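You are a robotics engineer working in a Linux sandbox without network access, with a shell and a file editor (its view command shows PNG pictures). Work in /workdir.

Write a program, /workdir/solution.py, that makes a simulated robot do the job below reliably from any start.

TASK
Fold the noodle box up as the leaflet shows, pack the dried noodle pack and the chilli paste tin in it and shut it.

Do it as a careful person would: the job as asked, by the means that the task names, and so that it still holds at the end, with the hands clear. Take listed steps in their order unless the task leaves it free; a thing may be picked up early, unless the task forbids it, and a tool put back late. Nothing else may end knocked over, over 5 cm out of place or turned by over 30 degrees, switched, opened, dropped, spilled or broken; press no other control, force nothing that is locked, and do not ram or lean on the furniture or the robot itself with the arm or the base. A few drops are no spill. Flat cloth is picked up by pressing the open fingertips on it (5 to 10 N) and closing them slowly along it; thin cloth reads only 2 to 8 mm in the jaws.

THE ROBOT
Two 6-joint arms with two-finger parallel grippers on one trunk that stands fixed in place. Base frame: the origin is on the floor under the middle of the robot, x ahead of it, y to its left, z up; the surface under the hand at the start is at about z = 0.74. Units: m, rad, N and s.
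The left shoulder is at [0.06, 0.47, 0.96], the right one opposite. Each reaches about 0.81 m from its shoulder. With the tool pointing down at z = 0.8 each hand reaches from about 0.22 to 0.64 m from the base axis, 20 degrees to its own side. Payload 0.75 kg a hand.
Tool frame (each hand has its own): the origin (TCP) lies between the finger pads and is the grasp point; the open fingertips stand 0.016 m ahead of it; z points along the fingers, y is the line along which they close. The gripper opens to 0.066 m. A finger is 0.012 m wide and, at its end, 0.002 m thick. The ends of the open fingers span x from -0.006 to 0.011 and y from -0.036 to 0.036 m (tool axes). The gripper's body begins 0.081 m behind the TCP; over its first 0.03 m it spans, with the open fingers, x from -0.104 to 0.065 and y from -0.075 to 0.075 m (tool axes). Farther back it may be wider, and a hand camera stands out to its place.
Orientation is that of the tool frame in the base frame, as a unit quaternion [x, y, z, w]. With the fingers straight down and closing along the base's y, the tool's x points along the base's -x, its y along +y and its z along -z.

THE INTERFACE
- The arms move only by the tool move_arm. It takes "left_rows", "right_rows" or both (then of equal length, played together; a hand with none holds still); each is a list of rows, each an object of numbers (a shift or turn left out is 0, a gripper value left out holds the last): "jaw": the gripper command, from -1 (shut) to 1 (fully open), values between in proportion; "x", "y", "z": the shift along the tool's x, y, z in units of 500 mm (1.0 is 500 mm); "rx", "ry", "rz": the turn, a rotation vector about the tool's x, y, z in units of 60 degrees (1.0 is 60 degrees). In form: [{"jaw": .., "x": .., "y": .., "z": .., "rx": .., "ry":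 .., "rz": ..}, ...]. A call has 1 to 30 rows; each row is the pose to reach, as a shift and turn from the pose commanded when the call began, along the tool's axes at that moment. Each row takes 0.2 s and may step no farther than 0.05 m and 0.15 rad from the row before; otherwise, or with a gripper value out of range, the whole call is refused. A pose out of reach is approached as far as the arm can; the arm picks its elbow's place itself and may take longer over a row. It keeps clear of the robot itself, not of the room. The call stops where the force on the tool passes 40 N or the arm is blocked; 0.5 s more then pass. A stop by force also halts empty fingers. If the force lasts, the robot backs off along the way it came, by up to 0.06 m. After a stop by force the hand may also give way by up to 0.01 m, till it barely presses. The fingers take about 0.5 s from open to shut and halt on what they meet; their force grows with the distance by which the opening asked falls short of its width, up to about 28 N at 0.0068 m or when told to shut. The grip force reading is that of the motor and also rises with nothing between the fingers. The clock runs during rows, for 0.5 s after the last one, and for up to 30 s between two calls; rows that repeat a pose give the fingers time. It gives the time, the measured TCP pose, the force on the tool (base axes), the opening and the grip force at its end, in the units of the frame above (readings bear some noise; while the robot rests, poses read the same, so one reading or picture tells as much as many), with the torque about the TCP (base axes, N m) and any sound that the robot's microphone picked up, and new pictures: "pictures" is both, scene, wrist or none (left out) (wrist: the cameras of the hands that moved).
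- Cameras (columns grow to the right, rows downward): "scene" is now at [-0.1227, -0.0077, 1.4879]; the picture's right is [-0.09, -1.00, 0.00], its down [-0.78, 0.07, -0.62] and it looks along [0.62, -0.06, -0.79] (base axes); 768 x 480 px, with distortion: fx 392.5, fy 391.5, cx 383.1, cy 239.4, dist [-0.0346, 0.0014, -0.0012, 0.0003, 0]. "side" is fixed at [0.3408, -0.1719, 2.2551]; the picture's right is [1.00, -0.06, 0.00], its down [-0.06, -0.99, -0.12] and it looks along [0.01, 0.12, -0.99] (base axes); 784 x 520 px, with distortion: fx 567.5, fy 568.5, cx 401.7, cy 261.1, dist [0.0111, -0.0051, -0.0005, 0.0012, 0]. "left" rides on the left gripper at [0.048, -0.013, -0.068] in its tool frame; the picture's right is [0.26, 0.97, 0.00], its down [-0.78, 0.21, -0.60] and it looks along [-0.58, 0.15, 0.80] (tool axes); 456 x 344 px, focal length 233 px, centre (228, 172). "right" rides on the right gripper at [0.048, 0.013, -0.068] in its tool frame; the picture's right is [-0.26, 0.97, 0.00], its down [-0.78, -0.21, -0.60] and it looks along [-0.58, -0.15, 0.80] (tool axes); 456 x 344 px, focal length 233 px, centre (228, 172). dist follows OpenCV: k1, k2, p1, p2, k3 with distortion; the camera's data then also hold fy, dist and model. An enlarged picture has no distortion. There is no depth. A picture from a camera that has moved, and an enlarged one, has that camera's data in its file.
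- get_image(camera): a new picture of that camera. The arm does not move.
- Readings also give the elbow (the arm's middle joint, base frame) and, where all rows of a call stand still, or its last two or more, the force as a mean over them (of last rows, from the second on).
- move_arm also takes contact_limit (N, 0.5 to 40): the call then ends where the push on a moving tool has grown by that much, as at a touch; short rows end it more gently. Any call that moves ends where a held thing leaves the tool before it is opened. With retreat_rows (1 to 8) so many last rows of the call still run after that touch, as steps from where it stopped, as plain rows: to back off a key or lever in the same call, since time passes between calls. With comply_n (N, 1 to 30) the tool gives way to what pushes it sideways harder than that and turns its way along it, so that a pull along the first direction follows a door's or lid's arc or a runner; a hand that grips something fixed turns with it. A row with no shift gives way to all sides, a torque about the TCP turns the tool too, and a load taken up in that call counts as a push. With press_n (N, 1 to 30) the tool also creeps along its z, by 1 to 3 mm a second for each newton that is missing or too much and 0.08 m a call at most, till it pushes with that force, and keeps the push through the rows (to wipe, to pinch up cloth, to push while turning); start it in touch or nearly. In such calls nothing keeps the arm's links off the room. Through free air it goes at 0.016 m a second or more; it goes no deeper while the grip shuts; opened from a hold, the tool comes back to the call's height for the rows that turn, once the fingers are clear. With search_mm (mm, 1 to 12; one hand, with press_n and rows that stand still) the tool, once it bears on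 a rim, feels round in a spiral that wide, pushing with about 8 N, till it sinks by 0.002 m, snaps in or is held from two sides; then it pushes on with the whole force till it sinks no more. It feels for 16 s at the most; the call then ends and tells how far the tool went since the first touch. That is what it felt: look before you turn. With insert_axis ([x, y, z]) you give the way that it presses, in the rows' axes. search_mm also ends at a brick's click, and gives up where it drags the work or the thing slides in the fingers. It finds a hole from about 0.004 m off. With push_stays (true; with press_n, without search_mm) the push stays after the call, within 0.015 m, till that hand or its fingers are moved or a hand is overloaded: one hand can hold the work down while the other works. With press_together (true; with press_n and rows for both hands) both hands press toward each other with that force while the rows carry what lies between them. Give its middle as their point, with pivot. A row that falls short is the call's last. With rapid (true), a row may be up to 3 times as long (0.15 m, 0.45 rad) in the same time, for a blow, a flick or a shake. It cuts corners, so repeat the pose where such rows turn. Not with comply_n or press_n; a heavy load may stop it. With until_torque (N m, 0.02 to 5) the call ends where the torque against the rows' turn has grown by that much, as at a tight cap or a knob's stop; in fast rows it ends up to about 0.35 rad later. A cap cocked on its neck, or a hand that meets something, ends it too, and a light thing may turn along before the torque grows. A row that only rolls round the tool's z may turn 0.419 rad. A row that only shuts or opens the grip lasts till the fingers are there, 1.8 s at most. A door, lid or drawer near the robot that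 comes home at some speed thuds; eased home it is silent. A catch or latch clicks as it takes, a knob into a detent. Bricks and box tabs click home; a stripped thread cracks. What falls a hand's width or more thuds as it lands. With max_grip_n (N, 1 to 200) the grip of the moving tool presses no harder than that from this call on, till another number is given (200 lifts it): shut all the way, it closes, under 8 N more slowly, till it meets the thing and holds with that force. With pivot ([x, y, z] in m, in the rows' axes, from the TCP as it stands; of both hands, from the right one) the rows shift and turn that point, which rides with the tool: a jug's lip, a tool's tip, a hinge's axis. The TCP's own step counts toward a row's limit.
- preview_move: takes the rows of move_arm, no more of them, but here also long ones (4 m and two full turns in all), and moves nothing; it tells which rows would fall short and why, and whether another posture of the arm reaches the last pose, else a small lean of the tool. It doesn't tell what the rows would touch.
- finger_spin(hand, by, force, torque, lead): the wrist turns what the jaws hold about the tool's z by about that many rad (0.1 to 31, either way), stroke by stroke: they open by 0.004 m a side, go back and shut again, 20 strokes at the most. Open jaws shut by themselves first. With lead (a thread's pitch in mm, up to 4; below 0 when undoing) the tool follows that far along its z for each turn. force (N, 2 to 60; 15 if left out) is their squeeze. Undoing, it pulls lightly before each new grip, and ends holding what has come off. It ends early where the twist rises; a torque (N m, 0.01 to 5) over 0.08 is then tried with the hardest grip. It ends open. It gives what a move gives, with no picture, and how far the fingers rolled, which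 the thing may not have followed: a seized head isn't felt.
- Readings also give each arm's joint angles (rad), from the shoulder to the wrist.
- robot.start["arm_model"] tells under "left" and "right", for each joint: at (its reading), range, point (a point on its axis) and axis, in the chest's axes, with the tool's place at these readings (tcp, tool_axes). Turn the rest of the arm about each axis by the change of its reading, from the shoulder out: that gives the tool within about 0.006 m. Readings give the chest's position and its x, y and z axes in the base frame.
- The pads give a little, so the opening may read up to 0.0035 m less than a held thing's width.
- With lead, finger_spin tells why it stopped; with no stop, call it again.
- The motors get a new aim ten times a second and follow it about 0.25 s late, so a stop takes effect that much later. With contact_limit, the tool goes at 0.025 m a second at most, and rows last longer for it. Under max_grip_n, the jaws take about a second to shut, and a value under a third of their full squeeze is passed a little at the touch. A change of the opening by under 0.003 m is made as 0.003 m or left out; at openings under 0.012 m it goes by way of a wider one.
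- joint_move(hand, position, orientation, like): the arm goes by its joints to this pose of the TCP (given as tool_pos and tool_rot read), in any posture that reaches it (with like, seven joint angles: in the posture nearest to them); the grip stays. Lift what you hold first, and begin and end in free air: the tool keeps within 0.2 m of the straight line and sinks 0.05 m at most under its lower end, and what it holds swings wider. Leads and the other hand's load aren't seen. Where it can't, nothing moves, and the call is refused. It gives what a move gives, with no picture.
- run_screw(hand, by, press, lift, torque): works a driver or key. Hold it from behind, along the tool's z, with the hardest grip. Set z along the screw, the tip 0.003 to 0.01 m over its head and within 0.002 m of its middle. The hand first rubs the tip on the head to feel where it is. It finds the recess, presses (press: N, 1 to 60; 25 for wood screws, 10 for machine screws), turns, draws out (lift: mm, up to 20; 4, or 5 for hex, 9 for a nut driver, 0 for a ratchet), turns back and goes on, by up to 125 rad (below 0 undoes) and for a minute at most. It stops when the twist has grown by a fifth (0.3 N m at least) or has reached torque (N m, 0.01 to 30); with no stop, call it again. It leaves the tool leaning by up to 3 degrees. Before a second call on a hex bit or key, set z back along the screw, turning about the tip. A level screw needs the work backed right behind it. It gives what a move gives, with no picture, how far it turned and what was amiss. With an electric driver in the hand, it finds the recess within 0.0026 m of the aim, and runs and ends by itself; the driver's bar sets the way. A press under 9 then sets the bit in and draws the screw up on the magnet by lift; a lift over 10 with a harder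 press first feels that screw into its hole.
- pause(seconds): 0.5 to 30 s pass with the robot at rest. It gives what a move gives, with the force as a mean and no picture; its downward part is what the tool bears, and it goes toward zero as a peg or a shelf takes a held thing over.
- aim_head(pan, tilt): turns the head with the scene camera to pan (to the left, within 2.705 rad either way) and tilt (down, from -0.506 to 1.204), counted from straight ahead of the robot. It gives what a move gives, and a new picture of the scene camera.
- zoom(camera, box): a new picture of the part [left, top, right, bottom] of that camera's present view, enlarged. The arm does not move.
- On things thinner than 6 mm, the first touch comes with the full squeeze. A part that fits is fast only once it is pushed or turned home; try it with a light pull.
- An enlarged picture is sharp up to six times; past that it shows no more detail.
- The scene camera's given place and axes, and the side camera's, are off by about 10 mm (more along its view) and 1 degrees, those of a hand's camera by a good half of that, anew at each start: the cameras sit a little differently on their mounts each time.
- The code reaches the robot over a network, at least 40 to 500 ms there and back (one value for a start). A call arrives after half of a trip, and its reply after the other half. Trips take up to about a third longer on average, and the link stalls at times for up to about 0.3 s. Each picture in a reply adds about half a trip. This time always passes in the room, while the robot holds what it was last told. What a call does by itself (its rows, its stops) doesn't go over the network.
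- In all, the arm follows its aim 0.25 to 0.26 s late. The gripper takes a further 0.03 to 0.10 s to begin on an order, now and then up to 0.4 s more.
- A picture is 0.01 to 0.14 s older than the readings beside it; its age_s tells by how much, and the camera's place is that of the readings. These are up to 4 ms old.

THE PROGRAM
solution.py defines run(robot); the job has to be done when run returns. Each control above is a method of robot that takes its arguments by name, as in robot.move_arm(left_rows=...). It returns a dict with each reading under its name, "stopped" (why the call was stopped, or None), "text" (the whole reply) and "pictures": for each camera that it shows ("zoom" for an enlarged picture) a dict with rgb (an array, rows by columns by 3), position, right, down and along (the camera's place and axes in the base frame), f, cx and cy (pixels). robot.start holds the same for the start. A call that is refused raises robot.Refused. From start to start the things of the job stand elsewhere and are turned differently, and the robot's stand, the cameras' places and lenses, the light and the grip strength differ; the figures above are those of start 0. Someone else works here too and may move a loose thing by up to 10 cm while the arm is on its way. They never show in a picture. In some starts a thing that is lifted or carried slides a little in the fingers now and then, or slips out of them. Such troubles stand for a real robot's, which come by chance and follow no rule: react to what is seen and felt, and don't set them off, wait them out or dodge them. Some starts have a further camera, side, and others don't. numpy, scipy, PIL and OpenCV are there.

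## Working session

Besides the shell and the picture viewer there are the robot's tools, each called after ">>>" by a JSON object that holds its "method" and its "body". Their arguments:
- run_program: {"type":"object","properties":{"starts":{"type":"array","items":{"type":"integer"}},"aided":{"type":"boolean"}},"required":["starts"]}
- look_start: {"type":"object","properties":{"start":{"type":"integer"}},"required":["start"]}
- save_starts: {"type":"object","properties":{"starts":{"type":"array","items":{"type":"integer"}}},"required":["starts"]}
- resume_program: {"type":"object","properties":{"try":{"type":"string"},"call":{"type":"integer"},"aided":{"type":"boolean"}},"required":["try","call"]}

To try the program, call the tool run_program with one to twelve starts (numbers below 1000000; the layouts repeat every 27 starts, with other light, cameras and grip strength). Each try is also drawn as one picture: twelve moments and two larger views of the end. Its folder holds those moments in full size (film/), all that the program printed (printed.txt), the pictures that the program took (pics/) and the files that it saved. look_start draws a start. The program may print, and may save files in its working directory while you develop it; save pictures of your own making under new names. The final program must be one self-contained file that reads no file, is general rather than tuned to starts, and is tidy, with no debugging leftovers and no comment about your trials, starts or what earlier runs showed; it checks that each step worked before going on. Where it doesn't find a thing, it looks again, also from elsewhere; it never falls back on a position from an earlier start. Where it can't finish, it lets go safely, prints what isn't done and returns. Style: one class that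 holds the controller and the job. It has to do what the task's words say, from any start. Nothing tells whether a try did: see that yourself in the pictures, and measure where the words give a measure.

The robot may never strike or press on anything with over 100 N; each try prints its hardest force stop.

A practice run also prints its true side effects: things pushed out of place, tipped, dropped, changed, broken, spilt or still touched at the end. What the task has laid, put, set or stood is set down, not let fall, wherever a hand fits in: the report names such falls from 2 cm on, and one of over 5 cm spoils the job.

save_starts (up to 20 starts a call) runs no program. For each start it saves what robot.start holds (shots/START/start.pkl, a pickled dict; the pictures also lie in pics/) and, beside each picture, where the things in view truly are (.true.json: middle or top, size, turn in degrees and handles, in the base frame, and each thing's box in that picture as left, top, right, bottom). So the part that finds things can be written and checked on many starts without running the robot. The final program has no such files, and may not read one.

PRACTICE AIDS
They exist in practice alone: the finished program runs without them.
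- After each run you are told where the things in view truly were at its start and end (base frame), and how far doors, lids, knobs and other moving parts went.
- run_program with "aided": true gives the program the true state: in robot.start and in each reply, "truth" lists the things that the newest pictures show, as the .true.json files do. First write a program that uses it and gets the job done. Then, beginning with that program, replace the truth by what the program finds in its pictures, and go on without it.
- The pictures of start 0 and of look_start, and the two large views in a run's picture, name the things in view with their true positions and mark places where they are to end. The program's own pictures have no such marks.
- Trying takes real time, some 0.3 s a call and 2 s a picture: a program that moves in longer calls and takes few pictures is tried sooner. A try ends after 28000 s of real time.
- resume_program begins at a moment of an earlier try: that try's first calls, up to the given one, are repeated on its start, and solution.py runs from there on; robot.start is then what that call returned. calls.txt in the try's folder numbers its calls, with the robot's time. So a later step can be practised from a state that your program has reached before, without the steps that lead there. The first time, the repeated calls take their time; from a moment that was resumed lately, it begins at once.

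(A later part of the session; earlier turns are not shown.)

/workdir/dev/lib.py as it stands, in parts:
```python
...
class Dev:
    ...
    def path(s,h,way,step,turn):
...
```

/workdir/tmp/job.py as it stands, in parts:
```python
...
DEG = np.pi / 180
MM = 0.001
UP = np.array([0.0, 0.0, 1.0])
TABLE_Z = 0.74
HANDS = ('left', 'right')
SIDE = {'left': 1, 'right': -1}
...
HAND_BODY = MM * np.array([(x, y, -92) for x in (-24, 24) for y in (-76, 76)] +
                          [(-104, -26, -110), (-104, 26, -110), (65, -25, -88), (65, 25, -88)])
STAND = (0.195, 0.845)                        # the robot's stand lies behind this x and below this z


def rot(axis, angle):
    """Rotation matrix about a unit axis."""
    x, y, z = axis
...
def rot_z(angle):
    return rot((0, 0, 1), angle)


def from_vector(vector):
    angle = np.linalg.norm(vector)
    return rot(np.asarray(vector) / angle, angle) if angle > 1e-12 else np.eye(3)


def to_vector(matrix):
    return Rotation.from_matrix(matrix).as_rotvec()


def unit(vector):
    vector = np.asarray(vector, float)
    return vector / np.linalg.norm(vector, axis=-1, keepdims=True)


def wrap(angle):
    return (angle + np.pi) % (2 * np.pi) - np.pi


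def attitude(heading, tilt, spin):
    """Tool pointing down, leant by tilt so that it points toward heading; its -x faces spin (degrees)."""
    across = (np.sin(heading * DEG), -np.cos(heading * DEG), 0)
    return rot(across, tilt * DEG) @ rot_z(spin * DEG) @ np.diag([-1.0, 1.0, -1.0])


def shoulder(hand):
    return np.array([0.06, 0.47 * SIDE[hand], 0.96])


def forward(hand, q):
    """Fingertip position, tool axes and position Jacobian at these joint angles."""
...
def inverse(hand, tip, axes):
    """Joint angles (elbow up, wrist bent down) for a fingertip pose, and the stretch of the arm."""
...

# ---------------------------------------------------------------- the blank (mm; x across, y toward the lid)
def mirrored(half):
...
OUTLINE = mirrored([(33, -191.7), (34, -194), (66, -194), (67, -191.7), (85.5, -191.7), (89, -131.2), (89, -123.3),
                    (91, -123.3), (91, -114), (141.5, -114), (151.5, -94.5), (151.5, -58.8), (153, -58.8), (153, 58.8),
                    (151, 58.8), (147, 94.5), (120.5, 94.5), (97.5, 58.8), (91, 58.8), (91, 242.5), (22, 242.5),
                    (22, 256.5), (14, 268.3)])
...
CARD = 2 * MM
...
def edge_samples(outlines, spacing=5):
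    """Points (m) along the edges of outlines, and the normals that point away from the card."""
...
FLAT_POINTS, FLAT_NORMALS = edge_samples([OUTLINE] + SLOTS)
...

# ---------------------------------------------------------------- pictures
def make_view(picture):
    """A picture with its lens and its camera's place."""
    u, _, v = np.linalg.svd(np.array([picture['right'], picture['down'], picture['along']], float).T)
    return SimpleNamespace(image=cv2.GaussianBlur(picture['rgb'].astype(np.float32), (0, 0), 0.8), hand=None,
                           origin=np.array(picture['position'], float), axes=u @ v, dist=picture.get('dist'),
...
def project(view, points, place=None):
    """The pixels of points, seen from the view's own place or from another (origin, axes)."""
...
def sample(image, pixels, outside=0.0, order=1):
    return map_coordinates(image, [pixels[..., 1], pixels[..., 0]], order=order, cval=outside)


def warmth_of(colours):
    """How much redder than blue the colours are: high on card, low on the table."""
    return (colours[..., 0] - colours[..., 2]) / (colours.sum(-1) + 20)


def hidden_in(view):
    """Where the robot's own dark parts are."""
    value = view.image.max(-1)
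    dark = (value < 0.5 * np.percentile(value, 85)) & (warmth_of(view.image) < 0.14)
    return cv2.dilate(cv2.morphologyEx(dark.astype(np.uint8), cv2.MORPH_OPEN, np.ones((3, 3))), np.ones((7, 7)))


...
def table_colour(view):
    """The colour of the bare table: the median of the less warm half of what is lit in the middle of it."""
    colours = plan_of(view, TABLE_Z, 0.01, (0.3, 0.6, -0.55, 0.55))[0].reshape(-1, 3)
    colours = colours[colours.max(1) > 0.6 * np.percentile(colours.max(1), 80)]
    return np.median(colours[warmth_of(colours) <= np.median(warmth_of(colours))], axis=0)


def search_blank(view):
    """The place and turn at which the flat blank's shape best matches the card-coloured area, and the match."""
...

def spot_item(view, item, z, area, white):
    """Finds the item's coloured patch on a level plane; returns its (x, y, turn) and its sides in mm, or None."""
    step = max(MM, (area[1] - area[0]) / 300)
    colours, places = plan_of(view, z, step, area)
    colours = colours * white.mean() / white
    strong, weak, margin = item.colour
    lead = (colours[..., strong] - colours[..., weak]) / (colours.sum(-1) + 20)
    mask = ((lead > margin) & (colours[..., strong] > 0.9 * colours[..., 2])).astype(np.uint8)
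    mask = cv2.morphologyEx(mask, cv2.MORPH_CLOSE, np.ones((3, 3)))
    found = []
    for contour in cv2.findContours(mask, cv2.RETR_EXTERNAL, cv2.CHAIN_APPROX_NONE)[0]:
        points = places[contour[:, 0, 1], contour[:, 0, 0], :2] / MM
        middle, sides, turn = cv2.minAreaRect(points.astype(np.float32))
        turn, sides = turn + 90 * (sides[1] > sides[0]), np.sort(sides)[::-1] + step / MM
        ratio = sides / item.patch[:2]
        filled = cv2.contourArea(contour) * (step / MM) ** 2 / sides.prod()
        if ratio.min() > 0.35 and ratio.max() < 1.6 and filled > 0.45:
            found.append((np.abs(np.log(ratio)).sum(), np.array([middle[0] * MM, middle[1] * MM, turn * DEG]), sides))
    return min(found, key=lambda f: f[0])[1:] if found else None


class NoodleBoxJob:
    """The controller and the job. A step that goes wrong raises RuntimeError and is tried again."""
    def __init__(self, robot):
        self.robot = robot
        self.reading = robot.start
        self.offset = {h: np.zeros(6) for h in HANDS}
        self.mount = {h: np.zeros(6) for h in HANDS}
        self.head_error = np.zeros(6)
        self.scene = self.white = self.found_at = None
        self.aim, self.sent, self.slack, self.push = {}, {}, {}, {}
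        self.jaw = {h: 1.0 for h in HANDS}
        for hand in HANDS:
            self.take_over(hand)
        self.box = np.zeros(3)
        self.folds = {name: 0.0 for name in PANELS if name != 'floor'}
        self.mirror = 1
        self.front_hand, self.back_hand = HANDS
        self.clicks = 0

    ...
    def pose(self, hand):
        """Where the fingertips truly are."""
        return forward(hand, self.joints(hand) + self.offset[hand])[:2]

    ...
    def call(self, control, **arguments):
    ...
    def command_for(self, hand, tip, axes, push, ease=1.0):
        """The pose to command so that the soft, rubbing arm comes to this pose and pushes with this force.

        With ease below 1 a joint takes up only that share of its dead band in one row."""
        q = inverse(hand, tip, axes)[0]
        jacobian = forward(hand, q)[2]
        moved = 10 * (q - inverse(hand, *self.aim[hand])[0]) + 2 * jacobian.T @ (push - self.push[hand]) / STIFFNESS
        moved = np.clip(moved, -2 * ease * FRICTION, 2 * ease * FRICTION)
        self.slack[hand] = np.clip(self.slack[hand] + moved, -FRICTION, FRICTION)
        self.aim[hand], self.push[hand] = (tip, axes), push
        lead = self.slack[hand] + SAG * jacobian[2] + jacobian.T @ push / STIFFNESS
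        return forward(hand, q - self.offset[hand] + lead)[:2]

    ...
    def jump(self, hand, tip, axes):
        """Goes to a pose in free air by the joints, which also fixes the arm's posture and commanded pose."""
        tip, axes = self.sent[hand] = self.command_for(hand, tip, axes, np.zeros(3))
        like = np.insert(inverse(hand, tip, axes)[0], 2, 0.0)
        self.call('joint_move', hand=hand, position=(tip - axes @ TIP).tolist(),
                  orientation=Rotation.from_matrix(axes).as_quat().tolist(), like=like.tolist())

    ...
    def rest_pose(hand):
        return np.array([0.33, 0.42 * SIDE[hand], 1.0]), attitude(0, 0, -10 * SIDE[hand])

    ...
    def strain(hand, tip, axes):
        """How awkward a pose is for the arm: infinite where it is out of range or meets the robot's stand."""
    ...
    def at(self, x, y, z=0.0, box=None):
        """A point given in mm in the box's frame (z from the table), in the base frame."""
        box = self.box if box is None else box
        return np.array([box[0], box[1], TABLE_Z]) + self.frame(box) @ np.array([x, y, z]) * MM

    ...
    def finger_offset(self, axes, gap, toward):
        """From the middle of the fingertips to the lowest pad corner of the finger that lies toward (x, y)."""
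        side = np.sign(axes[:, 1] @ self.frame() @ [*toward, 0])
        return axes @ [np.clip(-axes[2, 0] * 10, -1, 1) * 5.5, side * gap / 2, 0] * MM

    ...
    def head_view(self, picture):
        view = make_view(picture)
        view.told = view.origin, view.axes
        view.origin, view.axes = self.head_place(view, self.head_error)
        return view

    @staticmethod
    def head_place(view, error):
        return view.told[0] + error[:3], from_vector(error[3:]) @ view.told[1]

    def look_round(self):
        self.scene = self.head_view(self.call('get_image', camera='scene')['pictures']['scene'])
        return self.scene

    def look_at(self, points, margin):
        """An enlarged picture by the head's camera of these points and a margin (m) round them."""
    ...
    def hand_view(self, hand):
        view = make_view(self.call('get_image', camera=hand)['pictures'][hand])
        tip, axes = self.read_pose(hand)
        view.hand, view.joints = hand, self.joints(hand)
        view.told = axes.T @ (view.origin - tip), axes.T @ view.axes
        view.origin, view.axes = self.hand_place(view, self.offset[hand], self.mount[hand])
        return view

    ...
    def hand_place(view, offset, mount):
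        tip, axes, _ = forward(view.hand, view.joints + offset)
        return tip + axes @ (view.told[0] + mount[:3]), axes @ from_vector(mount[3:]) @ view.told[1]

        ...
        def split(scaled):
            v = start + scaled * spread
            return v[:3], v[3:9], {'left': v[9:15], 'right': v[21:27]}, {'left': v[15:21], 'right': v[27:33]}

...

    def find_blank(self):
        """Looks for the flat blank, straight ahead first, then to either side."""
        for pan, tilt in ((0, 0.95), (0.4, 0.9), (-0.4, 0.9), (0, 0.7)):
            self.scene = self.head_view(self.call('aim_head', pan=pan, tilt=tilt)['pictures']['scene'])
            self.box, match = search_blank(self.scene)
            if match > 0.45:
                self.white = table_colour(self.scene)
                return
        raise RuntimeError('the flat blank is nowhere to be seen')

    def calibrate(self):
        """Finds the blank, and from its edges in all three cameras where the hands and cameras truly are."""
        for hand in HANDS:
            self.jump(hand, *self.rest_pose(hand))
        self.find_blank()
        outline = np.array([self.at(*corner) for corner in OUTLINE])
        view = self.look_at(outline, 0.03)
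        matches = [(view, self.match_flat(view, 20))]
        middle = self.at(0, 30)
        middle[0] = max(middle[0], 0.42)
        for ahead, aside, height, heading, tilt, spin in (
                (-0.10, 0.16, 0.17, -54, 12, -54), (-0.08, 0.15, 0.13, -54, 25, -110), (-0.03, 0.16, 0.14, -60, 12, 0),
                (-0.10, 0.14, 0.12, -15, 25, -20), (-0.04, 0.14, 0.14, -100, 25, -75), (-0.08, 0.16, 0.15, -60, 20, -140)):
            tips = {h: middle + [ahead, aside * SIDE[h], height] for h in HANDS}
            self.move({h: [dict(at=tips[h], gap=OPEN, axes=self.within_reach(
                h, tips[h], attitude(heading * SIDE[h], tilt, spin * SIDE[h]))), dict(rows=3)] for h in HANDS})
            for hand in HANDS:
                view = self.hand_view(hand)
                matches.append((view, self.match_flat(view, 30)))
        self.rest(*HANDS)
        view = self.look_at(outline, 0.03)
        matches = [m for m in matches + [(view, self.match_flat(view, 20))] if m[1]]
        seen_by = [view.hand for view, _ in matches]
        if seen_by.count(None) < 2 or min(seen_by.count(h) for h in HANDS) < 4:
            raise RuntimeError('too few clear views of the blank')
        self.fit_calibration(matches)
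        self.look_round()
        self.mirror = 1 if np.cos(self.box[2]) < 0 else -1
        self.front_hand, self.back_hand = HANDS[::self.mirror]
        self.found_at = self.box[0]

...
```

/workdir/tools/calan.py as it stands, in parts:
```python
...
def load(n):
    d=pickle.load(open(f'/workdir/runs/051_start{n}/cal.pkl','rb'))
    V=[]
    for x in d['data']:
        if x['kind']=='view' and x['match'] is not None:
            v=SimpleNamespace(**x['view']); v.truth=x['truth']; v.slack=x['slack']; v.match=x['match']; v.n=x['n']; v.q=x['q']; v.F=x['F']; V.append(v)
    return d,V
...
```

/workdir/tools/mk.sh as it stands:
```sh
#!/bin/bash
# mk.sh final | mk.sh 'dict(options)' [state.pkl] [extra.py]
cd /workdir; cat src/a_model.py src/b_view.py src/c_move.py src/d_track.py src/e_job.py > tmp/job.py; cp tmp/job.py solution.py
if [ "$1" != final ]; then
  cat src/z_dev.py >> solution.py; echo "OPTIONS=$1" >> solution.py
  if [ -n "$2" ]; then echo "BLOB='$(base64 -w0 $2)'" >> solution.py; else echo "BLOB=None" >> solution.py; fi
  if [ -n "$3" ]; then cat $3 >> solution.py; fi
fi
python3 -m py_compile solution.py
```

```bash
cd /workdir; cp -r src dev/src_051; python3 - <<'EOF'
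import re
a=open('src/a_model.py').read()
a=a.replace("""STAND = (0.195, 0.845)                        # the robot's stand lies behind this x and below this z
""","""STAND = (0.195, 0.845)                        # the robot's stand lies behind this x and below this z
# how far off the joints' zeros, the hand camera's mount and the shoulder's seat may be (rad, m)
ARM_SPREAD = np.r_[0.015, 0.012, 0.012, 0.04, 0.03, 0.03, [0.005] * 3, [0.009] * 3, 0.004, 0.004, 0.002, 0.007, 0.007, 0.001]
HEAD_SPREAD = np.r_[[0.01] * 3, [0.02] * 3]
""")
a=a.replace("""def wrap(angle):""","""def shifted(origin, axes, error):
    \"\"\"A pose moved by the first three numbers of error and turned by the last three.\"\"\"
    return origin + error[:3], from_vector(error[3:]) @ axes


def wrap(angle):""")
a=a.replace("""# ---------------------------------------------------------------- the blank (mm""","""def true_pose(hand, q, error):
    \"\"\"Where the fingertips of an arm with these errors are when its joints read q.\"\"\"
    tip, axes, _ = forward(hand, q + error[:6])
    seat, lean = shifted(shoulder(hand), np.eye(3), error[12:])
    return seat + lean @ (tip - shoulder(hand)), lean @ axes


def joints_for(hand, tip, axes, error):
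    \"\"\"What the joints of an arm with these errors read when its fingertips are at this pose.\"\"\"
    seat, lean = shifted(shoulder(hand), np.eye(3), error[12:])
    return inverse(hand, shoulder(hand) + (tip - seat) @ lean, lean.T @ axes)[0] - error[:6]


# ---------------------------------------------------------------- the blank (mm""")
open('src/a_model.py','w').write(a)

b=open('src/b_view.py').read()
b=b.replace("""def spot_item(""",'''def turn_onto_flat(view, place, white):
    """The camera's place, turned so that the flat blank covers the card colour in its picture best."""
    evidence = np.clip((warmth_of(view.image) - warmth_of(white) - 0.07) / 0.04, -1, 1) * (1 - hidden_in(view))
    points, normals = edge_samples([OUTLINE], 12)
    offsets = np.array([-12, -4, 4, 12]) * MM
    points = points + offsets[:, None, None] * normals
    turn = np.zeros(3)
    for step in (2.5 * DEG, 0.8 * DEG):
        turns = turn + step * np.mgrid[-3:4, -3:4, -3:4].reshape(3, -1).T
        scores = [-np.sign(offsets) @ sample(evidence, project(view, points, (place[0], from_vector(t) @ place[1]))).sum(1)
                  for t in turns]
        turn = turns[np.argmax(scores)]
    return place[0], from_vector(turn) @ place[1]


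def sight_flat(view, place, reach):
    """Measures a camera's place over the flat blank (in its frame) from edges that lie within reach pixels.

    Returns the place and a matrix that weighs deviations from it, or None."""
    facing = ((place[0] - FLAT_POINTS) * FLAT_NORMALS).sum(1) > 0
    points, along = FLAT_POINTS + np.outer(~facing, UP) * CARD, np.cross(UP, FLAT_NORMALS)
    warmth, hidden, error = warmth_of(view.image), hidden_in(view), np.zeros(6)
    for radius in np.maximum(reach * np.array([1, 0.7, 0.45, 0.25, 0.0]), 3):
        pixels = project(view, points, shifted(*place, error))
        tangent = project(view, points + along * MM, shifted(*place, error)) - pixels
        normal = unit(np.stack([-tangent[:, 1], tangent[:, 0]], 1) + 1e-9)
        shifts = np.arange(-radius, radius + 0.1, 0.25)
        line = pixels[:, None] + shifts[:, None] * normal[:, None]
        fall = sample(warmth, line - 0.7 * normal[:, None]) - sample(warmth, line + 0.7 * normal[:, None])
        fall[sample(hidden, line, 1, 0) > 0] = 0
        good = fall.max(1) > 0.015
        if good.sum() < 60:
            return None
        found = (pixels + (shifts[fall.argmax(1)] + EDGE_BIAS)[:, None] * normal)[good]

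        def misses(e):
            return ((project(view, points[good], shifted(*place, e)) - found) * normal[good]).sum(1)

        fit = least_squares(lambda e: np.r_[misses(e), e[:3] / 0.005, e[3:] / 0.05], error, loss='cauchy',
                            f_scale=max(radius / 5, 0.7), max_nfev=15)
        error = fit.x
    if np.mean(np.abs(misses(error)) < 1.5) < 0.75:
        return None
    doubt = 0.3 * np.linalg.inv(fit.jac.T @ fit.jac) + np.diag(np.repeat([0.0004, 0.0012], 3) ** 2)
    return shifted(*place, error), np.linalg.inv(np.linalg.cholesky(doubt))


def spot_item(''')
b=b.replace("""# ---------------------------------------------------------------- pictures
""","""# ---------------------------------------------------------------- pictures
EDGE_BIAS = 0.33                              # pixels by which the card's colour ends short of its edge


""")
open('src/b_view.py','w').write(b)

c=open('src/c_move.py').read()
c=c.replace("""        self.offset = {h: np.zeros(6) for h in HANDS}
        self.mount = {h: np.zeros(6) for h in HANDS}
""","""        self.arm_error = {h: np.zeros(len(ARM_SPREAD)) for h in HANDS}
""")
c=c.replace("return forward(hand, self.joints(hand) + self.offset[hand])[:2]","return true_pose(hand, self.joints(hand), self.arm_error[hand])")
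c=c.replace("return forward(hand, q - self.offset[hand] + lead)[:2]","return forward(hand, joints_for(hand, tip, axes, self.arm_error[hand]) + lead)[:2]")
c=c.replace("""        view.origin, view.axes = self.head_place(view, self.head_error)
        return view

    @staticmethod
    def head_place(view, error):
        return view.told[0] + error[:3], from_vector(error[3:]) @ view.told[1]
""","""        view.origin, view.axes = self.camera_place(view)
        return view
""")
i=c.index("        view.origin, view.axes = self.hand_place(view, self.offset[hand], self.mount[hand])")
j=c.index("    def find_blank(self):")
k=c.index("    def calibrate(self):")
c=c[:i]+'''        view.origin, view.axes = self.camera_place(view)
        return view

    def camera_place(self, view):
        """Where the camera of a view truly was."""
        if not view.hand:
            return shifted(*view.told, self.head_error)
        tip, axes = true_pose(view.hand, view.joints, self.arm_error[view.hand])
        origin, own_axes = shifted(*view.told, self.arm_error[view.hand][6:12])
        return tip + axes @ origin, axes @ own_axes

    # ------------------------------------------------------------ calibrating on the flat blank
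    def over_blank(self, origin, axes):
        """A pose in the frame of the flat blank."""
        return (origin - self.at(0, 0)) @ rot_z(self.box[2]), rot_z(-self.box[2]) @ axes

    def fit_calibration(self, views, rough):
        """Fits the blank's place and the errors of arms and cameras to the views; returns those that agree with it."""
        sights, start = [], self.box
        for view in views:
            place = self.over_blank(*self.camera_place(view))
            sight = sight_flat(view, turn_onto_flat(view, place, self.white), 16) if rough else sight_flat(view, place, 6)
            sights += [(view, *sight)] if sight else []

        def misses(scaled):
            self.box, self.head_error = start + scaled[:3] * [0.03, 0.03, 0.1], scaled[3:9] * HEAD_SPREAD
            self.arm_error = dict(zip(HANDS, scaled[9:].reshape(2, -1) * ARM_SPREAD))
            out = [scaled]
            for view, (seen_origin, seen_axes), weight in sights:
                origin, axes = self.over_blank(*self.camera_place(view))
                miss = weight @ np.r_[origin - seen_origin, to_vector(axes @ seen_axes.T)]
                out.append(miss / (1 + miss @ miss / 30) ** 0.3)
            return np.concatenate(out)

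        best = least_squares(misses, np.zeros(9 + 2 * len(ARM_SPREAD)), max_nfev=15).x
        sizes = np.linalg.norm(misses(best)[len(best):].reshape(-1, 6), axis=1)
        self.sizes = sizes
        return [view for (view, *_), size in zip(sights, sizes) if size < 5]

    def viewpoints(self, hand, count):
        """Poses over the blank that differ much in every joint, from which the hand's camera sees much of it."""
        view, random, found = self.hand_view(hand), np.random.default_rng(0), []
        outline = FLAT_POINTS[::4] @ rot_z(self.box[2]).T + self.at(0, 0)
        for _ in range(4000):
            tip = random.uniform([0.28, -0.05, 0.11], [0.5, 0.3, 0.2]) * [1, SIDE[hand], 1] + [0, self.box[1], TABLE_Z]
            axes = attitude(*random.uniform([0, 0, 0], [360, 45, 360]))
            x, y = project(view, outline, (tip + axes @ view.told[0], axes @ view.told[1])).T / view.centre[:, None] - 1
            seen = np.mean((abs(x) < 0.95) & (abs(y) < 0.95) & ((y < -0.35) | (abs(x) < 0.3)))
            q, body = inverse(hand, tip, axes)[0], tip + HAND_BODY @ axes.T
            if seen > 0.35 and self.strain(hand, tip, axes) < 2 and q[4] > 0.35 and body[:, 0].max() < 0.57:
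                found.append((q, tip, axes))
        if len(found) < count:
            raise RuntimeError('the blank lies out of reach')
        joints = np.array([q for q, _, _ in found])
        joints, chosen = joints / joints.std(0), [0]
        while len(chosen) < count:
            chosen.append(np.linalg.norm(joints[:, None] - joints[chosen], axis=2).min(1).argmax())
        return [found[i][1:] for i in sorted(chosen, key=lambda i: joints[i, 5])]

'''+c[j:k]+'''    def calibrate(self):
        """Finds the blank, and from its edges in all three cameras where the hands and cameras truly are."""
        for hand in HANDS:
            self.jump(hand, *self.rest_pose(hand))
        self.find_blank()
        outline = np.array([self.at(*corner) for corner in OUTLINE])
        views = [self.look_at(outline, 0.03)]
        for hand in HANDS:
            for pose in self.viewpoints(hand, 12):
                self.jump(hand, *pose)
                self.call('pause', seconds=0.5)
                views.append(self.hand_view(hand))
            self.jump(hand, *self.rest_pose(hand))
        views.append(self.look_at(outline, 0.03))
        self.fit_calibration(views, rough=True)
        agreed = [view.hand for view in self.fit_calibration(views, rough=False)]
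        if agreed.count(None) < 2 or min(agreed.count(h) for h in HANDS) < 9:
            raise RuntimeError('the views of the blank do not agree')
        for hand in HANDS:
            self.aim[hand] = self.pose(hand)
        self.look_round()
        self.mirror = 1 if np.cos(self.box[2]) < 0 else -1
        self.front_hand, self.back_hand = HANDS[::self.mirror]
        self.found_at = self.box[0]
'''
open('src/c_move.py','w').write(c)
EOF
tools/mk.sh final
cat > tools/caltest.py <<'EOF'
import sys,glob,json,pickle,time; sys.path.insert(0,'/workdir/tmp')
from job import *
from PIL import Image
np.set_printoptions(precision=1,suppress=True,linewidth=200)
def pic(f):
    d=json.load(open(f[:-4]+'.json')); d['rgb']=np.array(Image.open(f).convert('RGB')); return d
d0=pickle.load(open('/workdir/runs/051_start0/cal.pkl','rb'))
TOLD={h:[x['view']['told'] for x in d0['data'] if x['kind']=='view' and x['view']['hand']==h] for h in HANDS}
TOLD={h:(np.mean([t[0] for t in T],0),Rotation.from_matrix([t[1] for t in T]).mean().as_matrix()) for h,T in TOLD.items()}
def view_of(J,f):
    kind=f[:-4].split('_')[-1]
    if kind not in HANDS: return J.head_view(pic(f))
    v=make_view(pic(f)); v.hand=kind; v.told=TOLD[kind]; axes=v.axes@v.told[1].T; v.joints=inverse(kind,v.origin-axes@v.told[0],axes)[0]; return v
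def new():
    J=NoodleBoxJob.__new__(NoodleBoxJob); J.arm_error={h:np.zeros(18) for h in HANDS}; J.head_error=np.zeros(6); J.mirror=1; return J
if __name__=='__main__':
  for n in sys.argv[1:]:
    J=new(); fs=sorted(glob.glob(f'/workdir/runs/051_start{n}/pics/*.png'))[4:]
    sc=J.head_view(pic(fs[0])); J.box,_=search_blank(sc); J.white=table_colour(sc)
    V=[view_of(J,f) for f in fs[1:15]]; t0=time.time()
    T={t['name']:t for f in glob.glob(f'/workdir/shots/{n}/pics/*.true.json') for t in json.load(open(f))['things']}['noodle box']
    for rough in (True,False):
        ok=J.fit_calibration(V,rough); print(n,len(ok),J.sizes,(J.box[:2]-T['centre'][:2])*1000,f"{wrap(J.box[2]-T['yaw']*DEG)/DEG:.1f} {time.time()-t0:.1f}s")
    try: d=pickle.load(open(f'/workdir/runs/051_start{n}/cal.pkl','rb'))
    except OSError: continue
    z=[]
    for x in d['data']:
        if x['kind']=='touch':
            tip,axes=true_pose(x['hand'],x['joints'],J.arm_error[x['hand']]); z.append((tip+J.finger_offset(axes,0,(0,0)))[2]*1000-742)
    print('   touch',np.array(z))
EOF
python3 tools/caltest.py 0 1 2 25 9 17 21 22
```

```text
0 13 [ 0.2 10.2  0.7  1.1  0.7  1.5  1.1  1.2  0.6  1.2  1.1  1.   1.1  0.2] [7.  3.2] 0.4 2.7s
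0 14 [0.2 0.9 0.8 0.9 0.8 1.4 1.1 1.  0.7 0.7 1.2 0.7 1.1 0.2] [6.4 3.5] 0.4 4.6s
   touch [ 0.2  0.8 -0.1  0.6  0.3 -0.1  3.2  3.2  1.3  1.2  1.6  2. ]
1 14 [0.3 1.  0.3 1.1 0.8 1.  0.4 0.9 1.1 0.8 0.9 1.3 0.6 0.2] [-1.9 -0.8] -0.1 2.2s
1 14 [0.2 0.9 0.4 0.9 0.8 1.  0.4 0.9 1.  0.8 1.  1.3 0.6 0.1] [-1.9 -1. ] -0.1 3.5s
   touch [-1.9 -1.2 -2.  -1.1 -1.8 -1.9  0.4  0.1 -0.2 -1.  -0.9 -0.7]
2 14 [0.2 1.1 0.9 1.3 0.9 1.9 1.2 1.6 1.  1.  1.  0.9 1.9 0.2] [-1.4  1.1] 0.5 2.2s
2 14 [0.2 1.1 0.8 1.3 0.9 0.9 0.9 1.6 1.  1.1 0.8 1.  1.7 0.2] [-1.5  1.4] 0.5 3.6s
   touch [-0.3  0.7 -0.2  0.3  0.1 -0.2  1.4  1.2  0.6  0.2  0.4  0.5]
25 14 [0.1 1.  1.2 1.1 1.  1.2 1.3 1.6 0.4 1.5 0.9 1.3 0.5 0.1] [-0.1 -2. ] 0.3 2.5s
25 14 [0.1 0.7 0.8 1.1 1.1 1.3 1.3 1.5 0.5 0.9 0.7 1.1 0.4 0.1] [ 0.3 -2.1] 0.3 4.0s
   touch [ 0.3  1.3  0.3  0.8  0.7  0.3  0.7  0.7  0.5 -0.1 -0.2  0.2]
9 14 [0.2 1.2 0.7 0.6 1.4 1.4 1.7 0.6 0.8 0.9 0.6 1.3 0.5 0.2] [0.4 4.5] 0.2 2.6s
9 14 [0.1 1.3 0.7 0.6 1.4 1.4 1.7 0.5 0.8 0.8 0.6 1.3 0.5 0.2] [0.4 4.2] 0.2 4.5s
17 13 [0.2 0.7 1.  0.6 0.6 0.9 0.9 0.7 2.1 0.8 0.9 0.2 0.3] [-2.2  0.4] 1.1 2.5s
17 14 [0.1 0.6 0.9 0.9 0.6 0.8 0.8 2.3 0.6 2.  0.7 0.9 0.2 0.1] [-2.4  0.6] 1.1 4.2s
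21 14 [0.1 2.7 1.2 1.1 1.4 1.3 1.  4.2 0.6 2.5 1.2 2.5 1.2 0.2] [ 2.3 -0.9] -0.7 2.9s
21 14 [0.1 2.8 1.3 1.1 1.5 1.2 1.1 4.  0.5 2.3 1.3 2.5 1.2 0.2] [ 2.3 -1. ] -0.7 4.6s
22 14 [0.1 0.5 1.1 1.1 0.9 1.1 3.2 0.8 2.9 0.5 1.3 1.2 2.1 0.2] [-6.2  3.8] 0.1 2.5s
22 14 [0.1 0.4 1.1 1.1 0.8 1.  2.4 0.5 2.9 0.6 1.4 1.2 2.  0.2] [-6.3  3.9] 0.1 4.4s
```

```bash
cd /workdir; sed -n '/STAGE 7/,$p' runs/050_start6/log.txt | cut -c1-170 | head -150
```

```text
[225] STAGE 7 raising the back wall and the lid
[226] take_wall:745 l -6 -58 111.2 e -1 -1 0 g40 |box 0 0 0.0  F 11 4
[227] OBS check_unmoved:677 0.0s err 0.0 0.0 0.0  moved 0 
[228] take_wall:747 l -4 -57 22.8 e 2 -0 -0 g26 |box 0 0 0.0  F 3 4
[229] raise_lid:1034 l -3 -58 7.4 e 2 -1 -2 g8 |box -0 -1 0.0  F 6 3
[230] get_under:1002 r 2 272 25.7 e 2 1 -1 g50 |box -0 -1 0.0  F 7 7
[231] get_under:1003 l -3 -60 7.8 e 2 -2 -2 g8 |box 1 -3 -0.6 tilt 9 BW=-2.2 F 12 5
[232] get_under:1004 r -0 232 25.2 e -0 1 -2 g50 |box 1 -3 -0.6 tilt 9  F 10 5
[233] get_under:1005 l -5 -59 7.6 e 0 -2 -1 g8 |box -1 -3 -0.3 FW=88 BW=3.4 LID=2.7 TG=2.1 F 12 4
[234] fold_tongue:1011 r 6 237 9.3 e 6 -11 -0 g4 |box 2 -1 -1.3 BW=-0.1 LID=4.5 TG=52 F 12 9
[235] fold_tongue:1012 r 0 242 9.9 e 0 5 -1 g1 |box 3 -0 0.0 LID=3.3 TG=115 F 15 12
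[237] fold_tongue:1014 r 0 247 102.1 e 0 2 -3 g20 |box 4 -0 -0.3 LID=0.6 TG=67 F 15 5
[238] rest:451 r 94 425 259.2 e -1 1 -1 g20 |box 4 -0 -0.3  F 14 4
[239] OBS raise_lid:1042 0.0s err 0.0 0.0 0.0 TG=67(67) moved 4 
[240] get_under:1002 r 53 259 19.6 e 1 1 -4 g50 |box 0 0 0.0  F 13 7
[241] get_under:1003 l -3 -58 8.5 e 3 0 -1 g8 |box 1 -2 -0.6 tilt 10  F 11 5
   TXT 242 stopped in row 6 (right hand): the force on the tool passed its limit at 40 N (the readings are from after the stop); the commanded pose is now the measured on
[242] get_under:1004 r 47 248 20.1 e 0 0 0 g49 |box -3 -6 -0.0 tilt 9  F 2 4
[243] withdraw:465 l 3 -69 42.9 e 3 -0 -4 g18 |box -3 -6 -0.3 tilt 9  F 11 3
[244] withdraw:467 l 3 -68 126.8 e 3 2 -3 g18 |box -3 -6 -0.3 tilt 9  F 4 2
[246] withdraw:465 r 50 278 47.0 e 2 2 -2 g60 |box -6 -20 -0.9  F 6 8
[247] withdraw:467 r 48 279 130.4 e 0 2 0 g60 |box -6 -20 -0.9  F 5 5
[249] OBS recover:1287 0.0s err 0.0 0.0 0.0 S+=89(89) S-=89(89) F+=90(90) F-=90(90) B+=82(82) B-=86(86) FW=88(88) WT=88(88) IW=93(93) BW=0(0) LID=0(0) TG=67(67) moved 21 
[249] STAGE 7 raising the back wall and the lid
[250] take_wall:745 l -3 -58 112.2 e 3 -1 1 g40 |box 0 0 0.0  F 10 4
[251] OBS check_unmoved:677 0.0s err 0.0 0.0 0.0  moved 0 
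[252] take_wall:747 l -4 -55 24.2 e 1 2 1 g26 |box 0 0 0.0  F 3 4
[253] slide_tray:759 l -8 -57 23.7 e -2 -0 1 g8 |box -2 -0 -0.8  F 11 3
[254] leave_wall:750 l -6 -57 119.0 e -1 0 -2 g40 |box -2 -0 -0.5  F 5 2
[255] rest:451 l 80 -418 262.2 e -0 2 2 g40 |box -2 -0 -0.5  F 6 3
[256] OBS bring_to:698 0.0s err 0.0 0.0 0.0  moved 2 
[257] take_wall:745 l -3 -56 112.1 e 2 1 1 g40 |box 0 0 0.0  F 10 2
[258] OBS check_unmoved:677 0.0s err 0.0 0.0 0.0  moved 0 
[259] take_wall:747 l -3 -56 23.6 e 2 1 1 g26 |box 0 0 0.0  F 3 2
[260] raise_lid:1034 l -3 -58 9.7 e 3 -0 1 g8 |box 0 -1 -0.3  F 7 2
[261] get_under:1002 r 52 259 23.0 e -0 0 -1 g50 |box 0 -1 -0.3  F 5 6
[262] get_under:1003 l -5 -58 10.6 e 0 1 1 g8 |box -2 -1 -0.9 tilt 10 BW=-1.7 F 10 6
[263] get_under:1004 r 41 231 20.7 e -11 20 -3 g48 |box -20 -23 -2.5 tilt 8 BW=0.4 F 9 18
[264] get_under:1005 l -25 -80 9.5 e -19 -23 1 g8 |box -20 -24 -3.2 FW=90 LID=22 F 21 13
[265] raise_back:1026 r 53 22 179.1 e 1 -2 2 g50 |box -17 -19 -1.9 tilt 1 BW=4.9 LID=9 F 19 11
[267] raise_back:1028 r 53 200 182.3 e 1 0 1 g50 |box -17 -17 -0.9 tilt 1  F 18 5
[268] rest:451 r 79 421 262.0 e 1 -0 2 g50 |box -17 -17 -1.3 tilt 1  F 17 5
[269] OBS raise_lid:1042 0.0s err 0.0 0.0 0.0 BW=5(5) moved 24 
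[270] get_under:1002 r 53 261 24.1 e 1 3 0 g50 |box 1 0 0.3 tilt 1  F 16 4
[271] get_under:1003 l -4 -58 10.2 e 1 0 1 g8 |box -1 -2 -1.3 tilt 11  F 12 5
[272] get_under:1004 r 54 213 23.3 e 2 1 -0 g50 |box -2 -2 -1.0 tilt 10 BW=7 LID=12 F 11 5
[273] get_under:1005 l -6 -58 9.5 e -1 -1 1 g8 |box -3 -2 -0.6 tilt 1 BW=16 LID=20 F 12 6
[274] raise_back:1026 r 54 26 178.6 e 2 2 2 g50 |box -3 -2 -0.6 tilt 2 BW=77 LID=24 F 14 11
[276] raise_back:1028 r 51 198 180.6 e -1 -2 -1 g50 |box -2 -2 -0.6 tilt 1 BW=39 LID=14 F 14 6
[277] rest:451 r 85 439 260.3 e -0 -1 0 g50 |box -2 -2 -0.6 tilt 1  F 14 3
[278] OBS raise_lid:1042 0.0s err 0.0 0.0 0.0 BW=39(39) moved 3 
[279] raise_lid:1045 l -8 -53 14.1 e -3 4 5 g26 |box -1 2 -1.0 BW=36 F 3 4
[280] leave_wall:750 l -5 -59 118.8 e -0 -2 -2 g40 |box -1 2 -1.0  F 6 4
[281] rest:451 l 122 -396 262.2 e 4 0 2 g40 |box -1 2 -1.0  F 5 3
[281] STAGE 8 packing the noodles and the tin
[282] take_wall:745 l -6 -60 110.9 e -0 -3 -0 g40 |box -1 2 -1.0  F 9 2
[283] OBS check_unmoved:677 0.0s err 0.0 0.0 0.0  moved 2 
[284] take_wall:747 l -6 -58 24.8 e -0 -1 2 g26 |box 0 0 0.0  F 3 3
[285] slide_tray:759 l -9 -58 24.6 e -4 -1 2 g8 |box -4 -2 -0.2  F 11 3
[286] leave_wall:750 l -4 -57 121.3 e 1 -0 0 g40 |box -3 -2 -0.2  F 5 3
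[287] rest:451 l 80 -392 263.3 e -0 3 3 g40 |box -3 -2 -0.2  F 6 2
[288] OBS bring_to:698 0.0s err 0.0 0.0 0.0  moved 4 
[289] packed dried noodle pack False (array([  46., -377.,    9.]), 80.0, 0)
[290] find dried noodle pack at [0.376 0.409 1.394] err [7.3 5. ] -0.2 z 0.749 tilt 0
[291] OBS check_unmoved:677 0.0s err 0.0 0.0 0.0  moved 0 
[292] pick_up:1149 l 48 -361 75.5 e 5 0 -3 g66 |box 0 0 0.0  F 4 2
[293] close dried noodle pack at [0.369 0.404 1.388] err [0.3 0. ] -0.6 z 0.749 tilt 0
[294] pick_up:1149 l 52 -355 77.9 e 2 1 -0 g66 |box 0 0 0.0  F 7 1
[295] close dried noodle pack at [0.369 0.404 1.385] err [ 0.2 -0. ] -0.7 z 0.749 tilt 0
[296] pick_up:1160 l 48 -370 32.3 e 1 -1 -3 g66 |box 0 0 0.0  F 4 2
[297] pick_up:1160 l 48 -370 28.1 e 1 -1 -3 g66 |box 0 0 0.0  F 3 2
[298] close dried noodle pack at [0.369 0.404 1.387] err [ 0.2 -0.2] -0.6 z 0.749 tilt 0
[299] pick_up:1165 l 48 -377 8.1 e 3 -1 -0 g66 |box 0 0 0.0  F 4 3
[300] pick_up:1166 l 49 -378 6.4 e 4 -2 -2 g46 |box 0 0 0.0  F 4 1
[301] carry:1182 l 2 28 108.2 e 2 -1 0 g46 |box 0 0 0.0  F 13 2
[302] carry:1187 l -1 28 9.0 e 0 -1 1 g46 |box -1 1 0.0  F 13 1
[303] carry:1193 l -1 30 106.4 e -1 1 -2 g56 |box 0 0 0.0  F 5 1
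[304] rest:451 l 87 -392 261.6 e 2 0 2 g56 |box 0 0 0.0  F 5 1
[305] OBS pack:1264 0.0s err 0.0 0.0 0.0  moved 0 
[306] packed dried noodle pack True (array([ 2., 26., 11.]), 0.0, 0)
[307] packed chilli paste tin False (array([-51., 465.,   8.]), -48.0, 0)
[308] find chilli paste tin at [ 0.46  -0.437  0.   ] err [-1.6  0.3] 0.0 z 0.748 tilt 0
[309] OBS check_unmoved:677 0.0s err 0.0 0.0 0.0  moved 0 
[310] pick_up:1149 r -75 467 74.4 e 0 3 -2 g66 |box 0 0 0.0  F 3 9
[311] close chilli paste tin at [ 0.461 -0.44   0.   ] err [-1.2 -2.6] 0.0 z 0.748 tilt 0
[312] pick_up:1160 r -57 468 31.4 e 2 1 -3 g66 |box 0 0 0.0  F 4 4
[313] pick_up:1160 r -56 468 27.4 e 3 1 -3 g66 |box 0 0 0.0  F 2 2
[314] close chilli paste tin at [ 0.462 -0.44   0.   ] err [-0.4 -2.1] 0.0 z 0.748 tilt 0
[315] pick_up:1165 r -48 466 8.1 e 4 -0 -1 g66 |box 0 0 0.0  F 3 3
[316] pick_up:1166 r -48 465 6.9 e 4 -1 -2 g52 |box 0 0 0.0  F 3 3
[318] carry:1182 r 24 -25 107.2 e 0 -2 -1 g52 |box 0 0 0.0  F 1 14
[319] carry:1187 r 23 -24 15.6 e -1 -2 8 g52 |box -0 1 0.0  F 2 16
[320] carry:1193 r 3 171 178.7 e 3 1 -0 g63 |box -0 1 0.0  F 2 10
[321] rest:451 r 81 448 261.7 e -0 1 2 g63 |box -0 1 0.0  F 2 7
[322] OBS pack:1264 0.0s err 0.0 0.0 0.0  moved 1 
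[323] packed chilli paste tin True (array([ 24., -23.,  20.]), -140.0, 23)
[323] STAGE 9 shutting the lid
[324] shut:1069 l -10 -106 122.6 e 2 1 0 g30 r -0 282 110.7 e -0 -2 0 g10 |box 0 0 0.0  F 9 6
[325] OBS check_unmoved:677 0.0s err 0.0 0.0 0.0  moved 0 
[326] shut:1071 l -11 -70 49.7 e 1 0 -1 g30 r -1 210 76.6 e -1 -2 1 g10 |box 0 0 0.0  F 11 6
[327] shut:1072 r 2 66 169.1 e 2 -0 0 g10 |box 0 0 0.0 BW=77 LID=21 F 10 9
[328] shut:1073 r -1 -16 102.5 e -1 -1 6 g10 |box 0 0 0.0 B-=90 B+=90 BW=90 LID=67 F 10 10
[329] OBS shut:1075 0.0s err 0.0 0.0 0.0  moved 0 
[330] shut:1076 l -11 -66 61.4 e 1 -1 1 g30 r -2 -16 102.2 e -2 -1 5 g10 |box 0 0 -0.2 TG=82 F 13 8
[331] shut:1078 r -3 -20 81.1 e -3 -0 6 g10 |box -1 2 -0.6 LID=83 TG=87 F 9 9
[332] shut:1079 l 12 -130 111.7 e -0 0 2 g0 |box -1 1 -0.6  F 8 7
[333] OBS shut:1081 0.0s err 0.0 0.0 0.0 LID=84(84) moved 1 
[334] shut:1083 l 16 -39 69.7 e 4 -1 -0 g0 |box 1 0 0.3 WT=90 IW=91 LID=90 TG=82 F 16 5
[335] shut:1085 r 0 270 213.7 e 0 2 3 g10 |box 1 0 0.3  F 16 9
[336] shut:1086 l 13 -131 111.3 e 1 -1 1 g0 |box 1 -1 0.4  F 9 7
[337] rest:451 l 91 -395 260.5 e 2 -2 1 g0 r 77 446 261.6 e -1 -0 2 g10 |box 1 -1 0.4  F 4 7
[339] OBS shut:1090 0.0s err 0.0 0.0 0.0 BW=90(90) LID=90(90) moved 1 
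```

```bash
cd /workdir; sed -n '/STAGE 9/,$p' runs/050_start0/log.txt | cut -c1-150 | head -36; python3 tools/sheet.py 2>&1 | head -5; cat tools/sheet.py
```

```text
[409] STAGE 9 shutting the lid
[410] shut:1069 r -12 -108 128.4 e -0 -1 6 g30 l -1 275 126.8 e -1 0 -1 g10 |box 0 0 0.0  F 5 11
[411] OBS check_unmoved:677 0.0s err 0.0 0.0 0.0  moved 0 
[412] shut:1071 r -13 -71 56.2 e -1 -1 6 g30 l -0 204 87.1 e -0 -2 -0 g10 |box -1 2 0.2  F 7 13
[413] shut:1072 l -0 66 171.0 e -0 -0 2 g10 |box -1 2 0.0 BW=85 LID=10 F 9 11
[414] shut:1073 l -1 -15 101.6 e -1 -0 5 g9 |box -1 2 0.2 B+=90 BW=90 LID=66 F 9 7
[415] OBS shut:1075 0.0s err 0.0 0.0 0.0  moved 2 
[416] shut:1076 r -12 -66 66.5 e 0 -1 6 g30 l -1 -15 100.3 e -1 -0 3 g10 |box -1 1 0.7 TG=82 F 10 13
[417] shut:1078 l -2 -20 79.3 e -2 -0 4 g9 |box -1 3 1.3 LID=81 TG=85 F 8 10
[418] shut:1079 r 11 -129 117.3 e -1 1 7 g0 |box -1 3 1.3  F 7 9
[419] OBS shut:1081 0.0s err 0.0 0.0 0.0 LID=81(81) moved 3 
[420] shut:1085 l 2 268 214.4 e 2 0 3 g10 |box 0 0 0.0 B+=87 BW=50 LID=47 TG=65 F 8 6
[421] shut:1086 r 12 -130 116.0 e -0 0 6 g0 |box 0 0 0.0  F 7 6
[422] rest:451 l 72 443 261.7 e 2 2 2 g10 r 94 -398 266.5 e 0 1 6 g0 |box 0 0 0.0  F 7 5
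[424] OBS shut:1090 0.0s err 0.0 0.0 0.0 BW=50(50) LID=47(47) moved 0 
[425] OBS recover:1287 0.0s err 0.0 0.0 0.0 S+=89(89) S-=89(89) F+=92(92) F-=91(91) B+=87(87) B-=90(90) FW=88(88) WT=87(87) IW=94(94) BW=50(50) LID=47
[425] STAGE 9 shutting the lid
[426] shut:1069 r -11 -107 128.8 e 1 0 6 g30 l -1 132 229.8 e -1 -1 3 g10 |box 0 0 0.0  F 6 12
[427] OBS check_unmoved:677 0.0s err 0.0 0.0 0.0  moved 0 
[428] shut:1071 r -13 -71 56.8 e -1 -1 6 g30 l 1 123 146.9 e 1 -0 -0 g10 |box -0 1 0.3  F 3 13
[429] shut:1072 l -0 2 132.3 e -0 0 1 g10 |box -0 1 0.3 BW=79 LID=58 F 8 12
[430] shut:1073 l -1 -15 101.9 e -1 -0 5 g9 |box -0 1 0.0 LID=78 F 9 8
[431] OBS shut:1075 0.0s err 0.0 0.0 0.0  moved 1 
[432] shut:1076 r -11 -63 66.5 e 2 2 6 g30 l 1 -15 99.5 e 1 -0 3 g10 |box -0 6 1.9 F-=89 F+=89 FW=87 BW=85 LID=75 F 8 12
[433] shut:1078 l -4 -19 80.7 e -4 0 5 g10 |box -3 6 2.2 BW=75 LID=96 TG=7 F 8 5
[434] shut:1079 r 11 -130 116.4 e -1 -0 6 g0 |box -2 6 2.2 TG=29 F 6 9
[435] OBS shut:1081 0.0s err 0.0 0.0 0.0 LID=95(95) moved 6 
[436] shut:1083 r 19 -39 70.9 e 7 -1 1 g0 |box 0 0 0.0 BW=79 LID=99 TG=8 F 5 18
[437] shut:1085 l 2 265 212.1 e 2 -3 1 g10 |box 0 0 0.3  F 8 18
[438] shut:1086 r 9 -130 115.0 e -3 0 5 g0 |box -1 -0 0.3 BW=49 LID=59 TG=35 F 8 10
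[439] rest:451 l 58 439 263.0 e 2 3 3 g10 r 113 -402 265.4 e 1 -0 5 g0 |box -1 -0 0.3  F 6 5
[441] OBS shut:1090 0.0s err 0.0 0.0 0.0 BW=49(49) LID=59(59) moved 1 
[442] OBS recover:1287 0.0s err 0.0 0.0 0.0 S+=89(89) S-=89(89) F+=89(89) F-=89(89) B+=87(87) B-=90(90) FW=87(87) WT=87(87) IW=94(94) BW=49(49) LID=59
[442] STAGE 9 shutting the lid
[443] take_wall:745 r -6 -59 116.7 e -0 -2 6 g40 |box 0 0 0.0  F 4 11
[444] OBS check_unmoved:677 0.0s err 0.0 0.0 0.0  moved 0 
/workdir/runs/051_start9 79
import sys,glob,cv2,numpy as np,os
# sheet.py [run] [cols] [width] [first] [last] [pattern]
a=sys.argv[1:]
run=sorted(glob.glob('/workdir/runs/*'))[-1] if not a or a[0]=='-' else glob.glob(f'/workdir/runs/{a[0]}*')[0]
cols=int(a[1]) if len(a)>1 else 3; W=int(a[2]) if len(a)>2 else 520
lo=int(a[3]) if len(a)>3 else 1; hi=int(a[4]) if len(a)>4 else 9999; pat=a[5] if len(a)>5 else ''
F=[f for f in sorted(glob.glob(run+'/pics/*.png')) if lo<=int(os.path.basename(f).split('_')[0])<=hi and pat in f]
I=[]
for f in F:
    im=cv2.imread(f); im=(255*(im/255.)**0.75).astype(np.uint8)
    H=W*5//8; k=min(W/im.shape[1],H/im.shape[0]); r=cv2.resize(im,None,fx=k,fy=k,interpolation=cv2.INTER_AREA)
    o=np.zeros((H,W,3),np.uint8); o[:r.shape[0],:r.shape[1]]=r[:H,:W]
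    cv2.putText(o,os.path.basename(f)[:-4],(4,16),0,0.5,(0,255,255),1); I.append(o)
while len(I)%cols: I.append(I[0]*0)
cv2.imwrite('/workdir/tmp/sheet.jpg',np.vstack([np.hstack(I[i:i+cols]) for i in range(0,len(I),cols)]),[1,88]); print(run,len(F))
```

```bash
cd /workdir; cut -c1-260 runs/051_start9/log.txt | sed -n '11,42p'; cat runs/051_start9/printed.txt | head
```

```text
[25] STAGE 1 clearing the work place
[26] OBS clear_work_place:1230 0.0s err 0.0 0.0 0.0  moved 0 
[27] find dried noodle pack at [0.483 0.341 0.197] err [ 6.4 11.3] -0.2 z 0.749 tilt 0
[28] find chilli paste tin at [ 0.538 -0.239  0.   ] err [-0.8  0.6] -0.0 z 0.748 tilt 0
[29] pick_up:1149 r -87 305 80.5 e -1 -0 -0 g66 |box 0 0 0.0  F 4 4
[30] close chilli paste tin at [ 0.553 -0.243  0.   ] err [14.7 -3.4] -0.0 z 0.748 tilt 0
[31] pick_up:1149 r -103 310 81.9 e -2 1 1 g66 |box 0 0 0.0  F 3 14
[32] close chilli paste tin at [ 0.554 -0.242  0.   ] err [15.7 -2.9] -0.0 z 0.748 tilt 0
[33] pick_up:1160 r -104 310 35.0 e -2 2 -1 g66 |box 0 0 0.0  F 3 4
[34] pick_up:1160 r -102 309 31.0 e -1 2 0 g66 |box 0 0 0.0  F 3 5
[35] close chilli paste tin at [ 0.555 -0.241  0.   ] err [17.2 -1.4] -0.0 z 0.748 tilt 0
[36] pick_up:1165 r -103 308 24.2 e -2 1 18 g66 |box 0 0 0.0  F 2 36
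[37] pick_up:1166 r -107 308 24.3 e -5 1 18 g50 |box 0 0 0.0  F 3 27
[38] carry:1182 r 30 509 41.8 e 1 1 1 g50 |box 0 0 0.0  F 3 10
   TXT 39 stopped in row 12 (right hand): the force on the tool passed its limit at 45 N (the readings are from after the stop); the commanded pose is now the measured one
[39] carry:1187 r 29 508 17.6 e 0 0 0 g50 |box 0 0 0.0  F 1 3
   TXT 40 stopped in row 1 (right hand): the force on the tool changed by as much as was asked; the commanded pose now lies on the row's line, as far along as the tool got
[40] set_down:1200 r 29 508 17.5 e 0 0 0 g50 |box 0 0 0.0  F 1 4
[41] withdraw:465 r 29 507 55.8 e 0 -0 -2 g60 |box 0 0 0.0  F 0 5
[42] withdraw:467 r 30 506 128.9 e 1 -1 -1 g60 |box 0 0 0.0  F 1 5
[44] OBS recover:1287 0.0s err 0.0 0.0 0.0 S+=0(0) S-=0(0) F+=-0(-0) F-=-0(-0) B+=0(0) B-=0(0) FW=-0(-0) WT=-0(-0) IW=-0(-0) BW=-0(-0) LID=0(0) TG=0(0) moved 0 
[44] STAGE 1 clearing the work place
[45] OBS clear_work_place:1230 0.0s err 0.0 0.0 0.0  moved 0 
[46] find dried noodle pack at [0.483 0.341 0.197] err [ 6.3 11.3] -0.2 z 0.749 tilt 0
[47] find chilli paste tin at [ 0.389 -0.419  0.   ] err [-0.6  0.7] -0.0 z 0.748 tilt 0
[48] OBS clear_work_place:1237 0.0s err 0.0 0.0 0.0  moved 0 
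[49] drag_blank:718 l 59 -113 90.0 e -1 2 0 g0 r 63 164 90.8 e 3 -1 1 g0 |box 0 0 0.0  F 8 8
[50] OBS check_unmoved:677 0.0s err 0.0 0.0 0.0  moved 0 
[51] drag_blank:720 l 60 -115 8.8 e 0 -0 7 g0 r 59 163 22.4 e -1 -2 20 g0 |box -1 -2 0.0 WT=1.7 F 29 39
[52] OBS check_unmoved:677 0.0s err 0.0 0.0 0.0  moved 2 
[53] drag_blank:728 l 105 -121 9.1 e -0 1 0 g0 r 102 156 21.7 e 2 1 -1 g0 |box 38 -9 0.3  F 11 11
[54] let_up:455 l 60 -112 107.1 e -1 1 -2 g0 r 63 166 119.9 e 1 1 -2 g0 |box -3 1 -0.5  F 6 6
cal misfit 2.30 mirror 1
box vs truth [ 1.3 28.3] -0.52
While clearing the work place: a move was stopped: stopped in row 1 (right hand): the force on the tool changed by as much as was asked; the commanded pose now lies on the row's line, as far along as the tool got
While collect: a move was stopped: stopped in row 22 (right hand): the force on the tool passed its limit at 40 N (the readings are from after the stop); the commanded pose is now the measured one
While collect: the box has been moved
While collect: a move was stopped: stopped in row 4 (right hand): the force on the tool passed its limit at 45 N (the readings are from after the stop); the commanded pose is now the measured one
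While collect: a move was stopped: stopped in row 4 (right hand): the force on the tool passed its limit at 48 N (the readings are from after the stop); the commanded pose is now the measured one
Not done: collect
```

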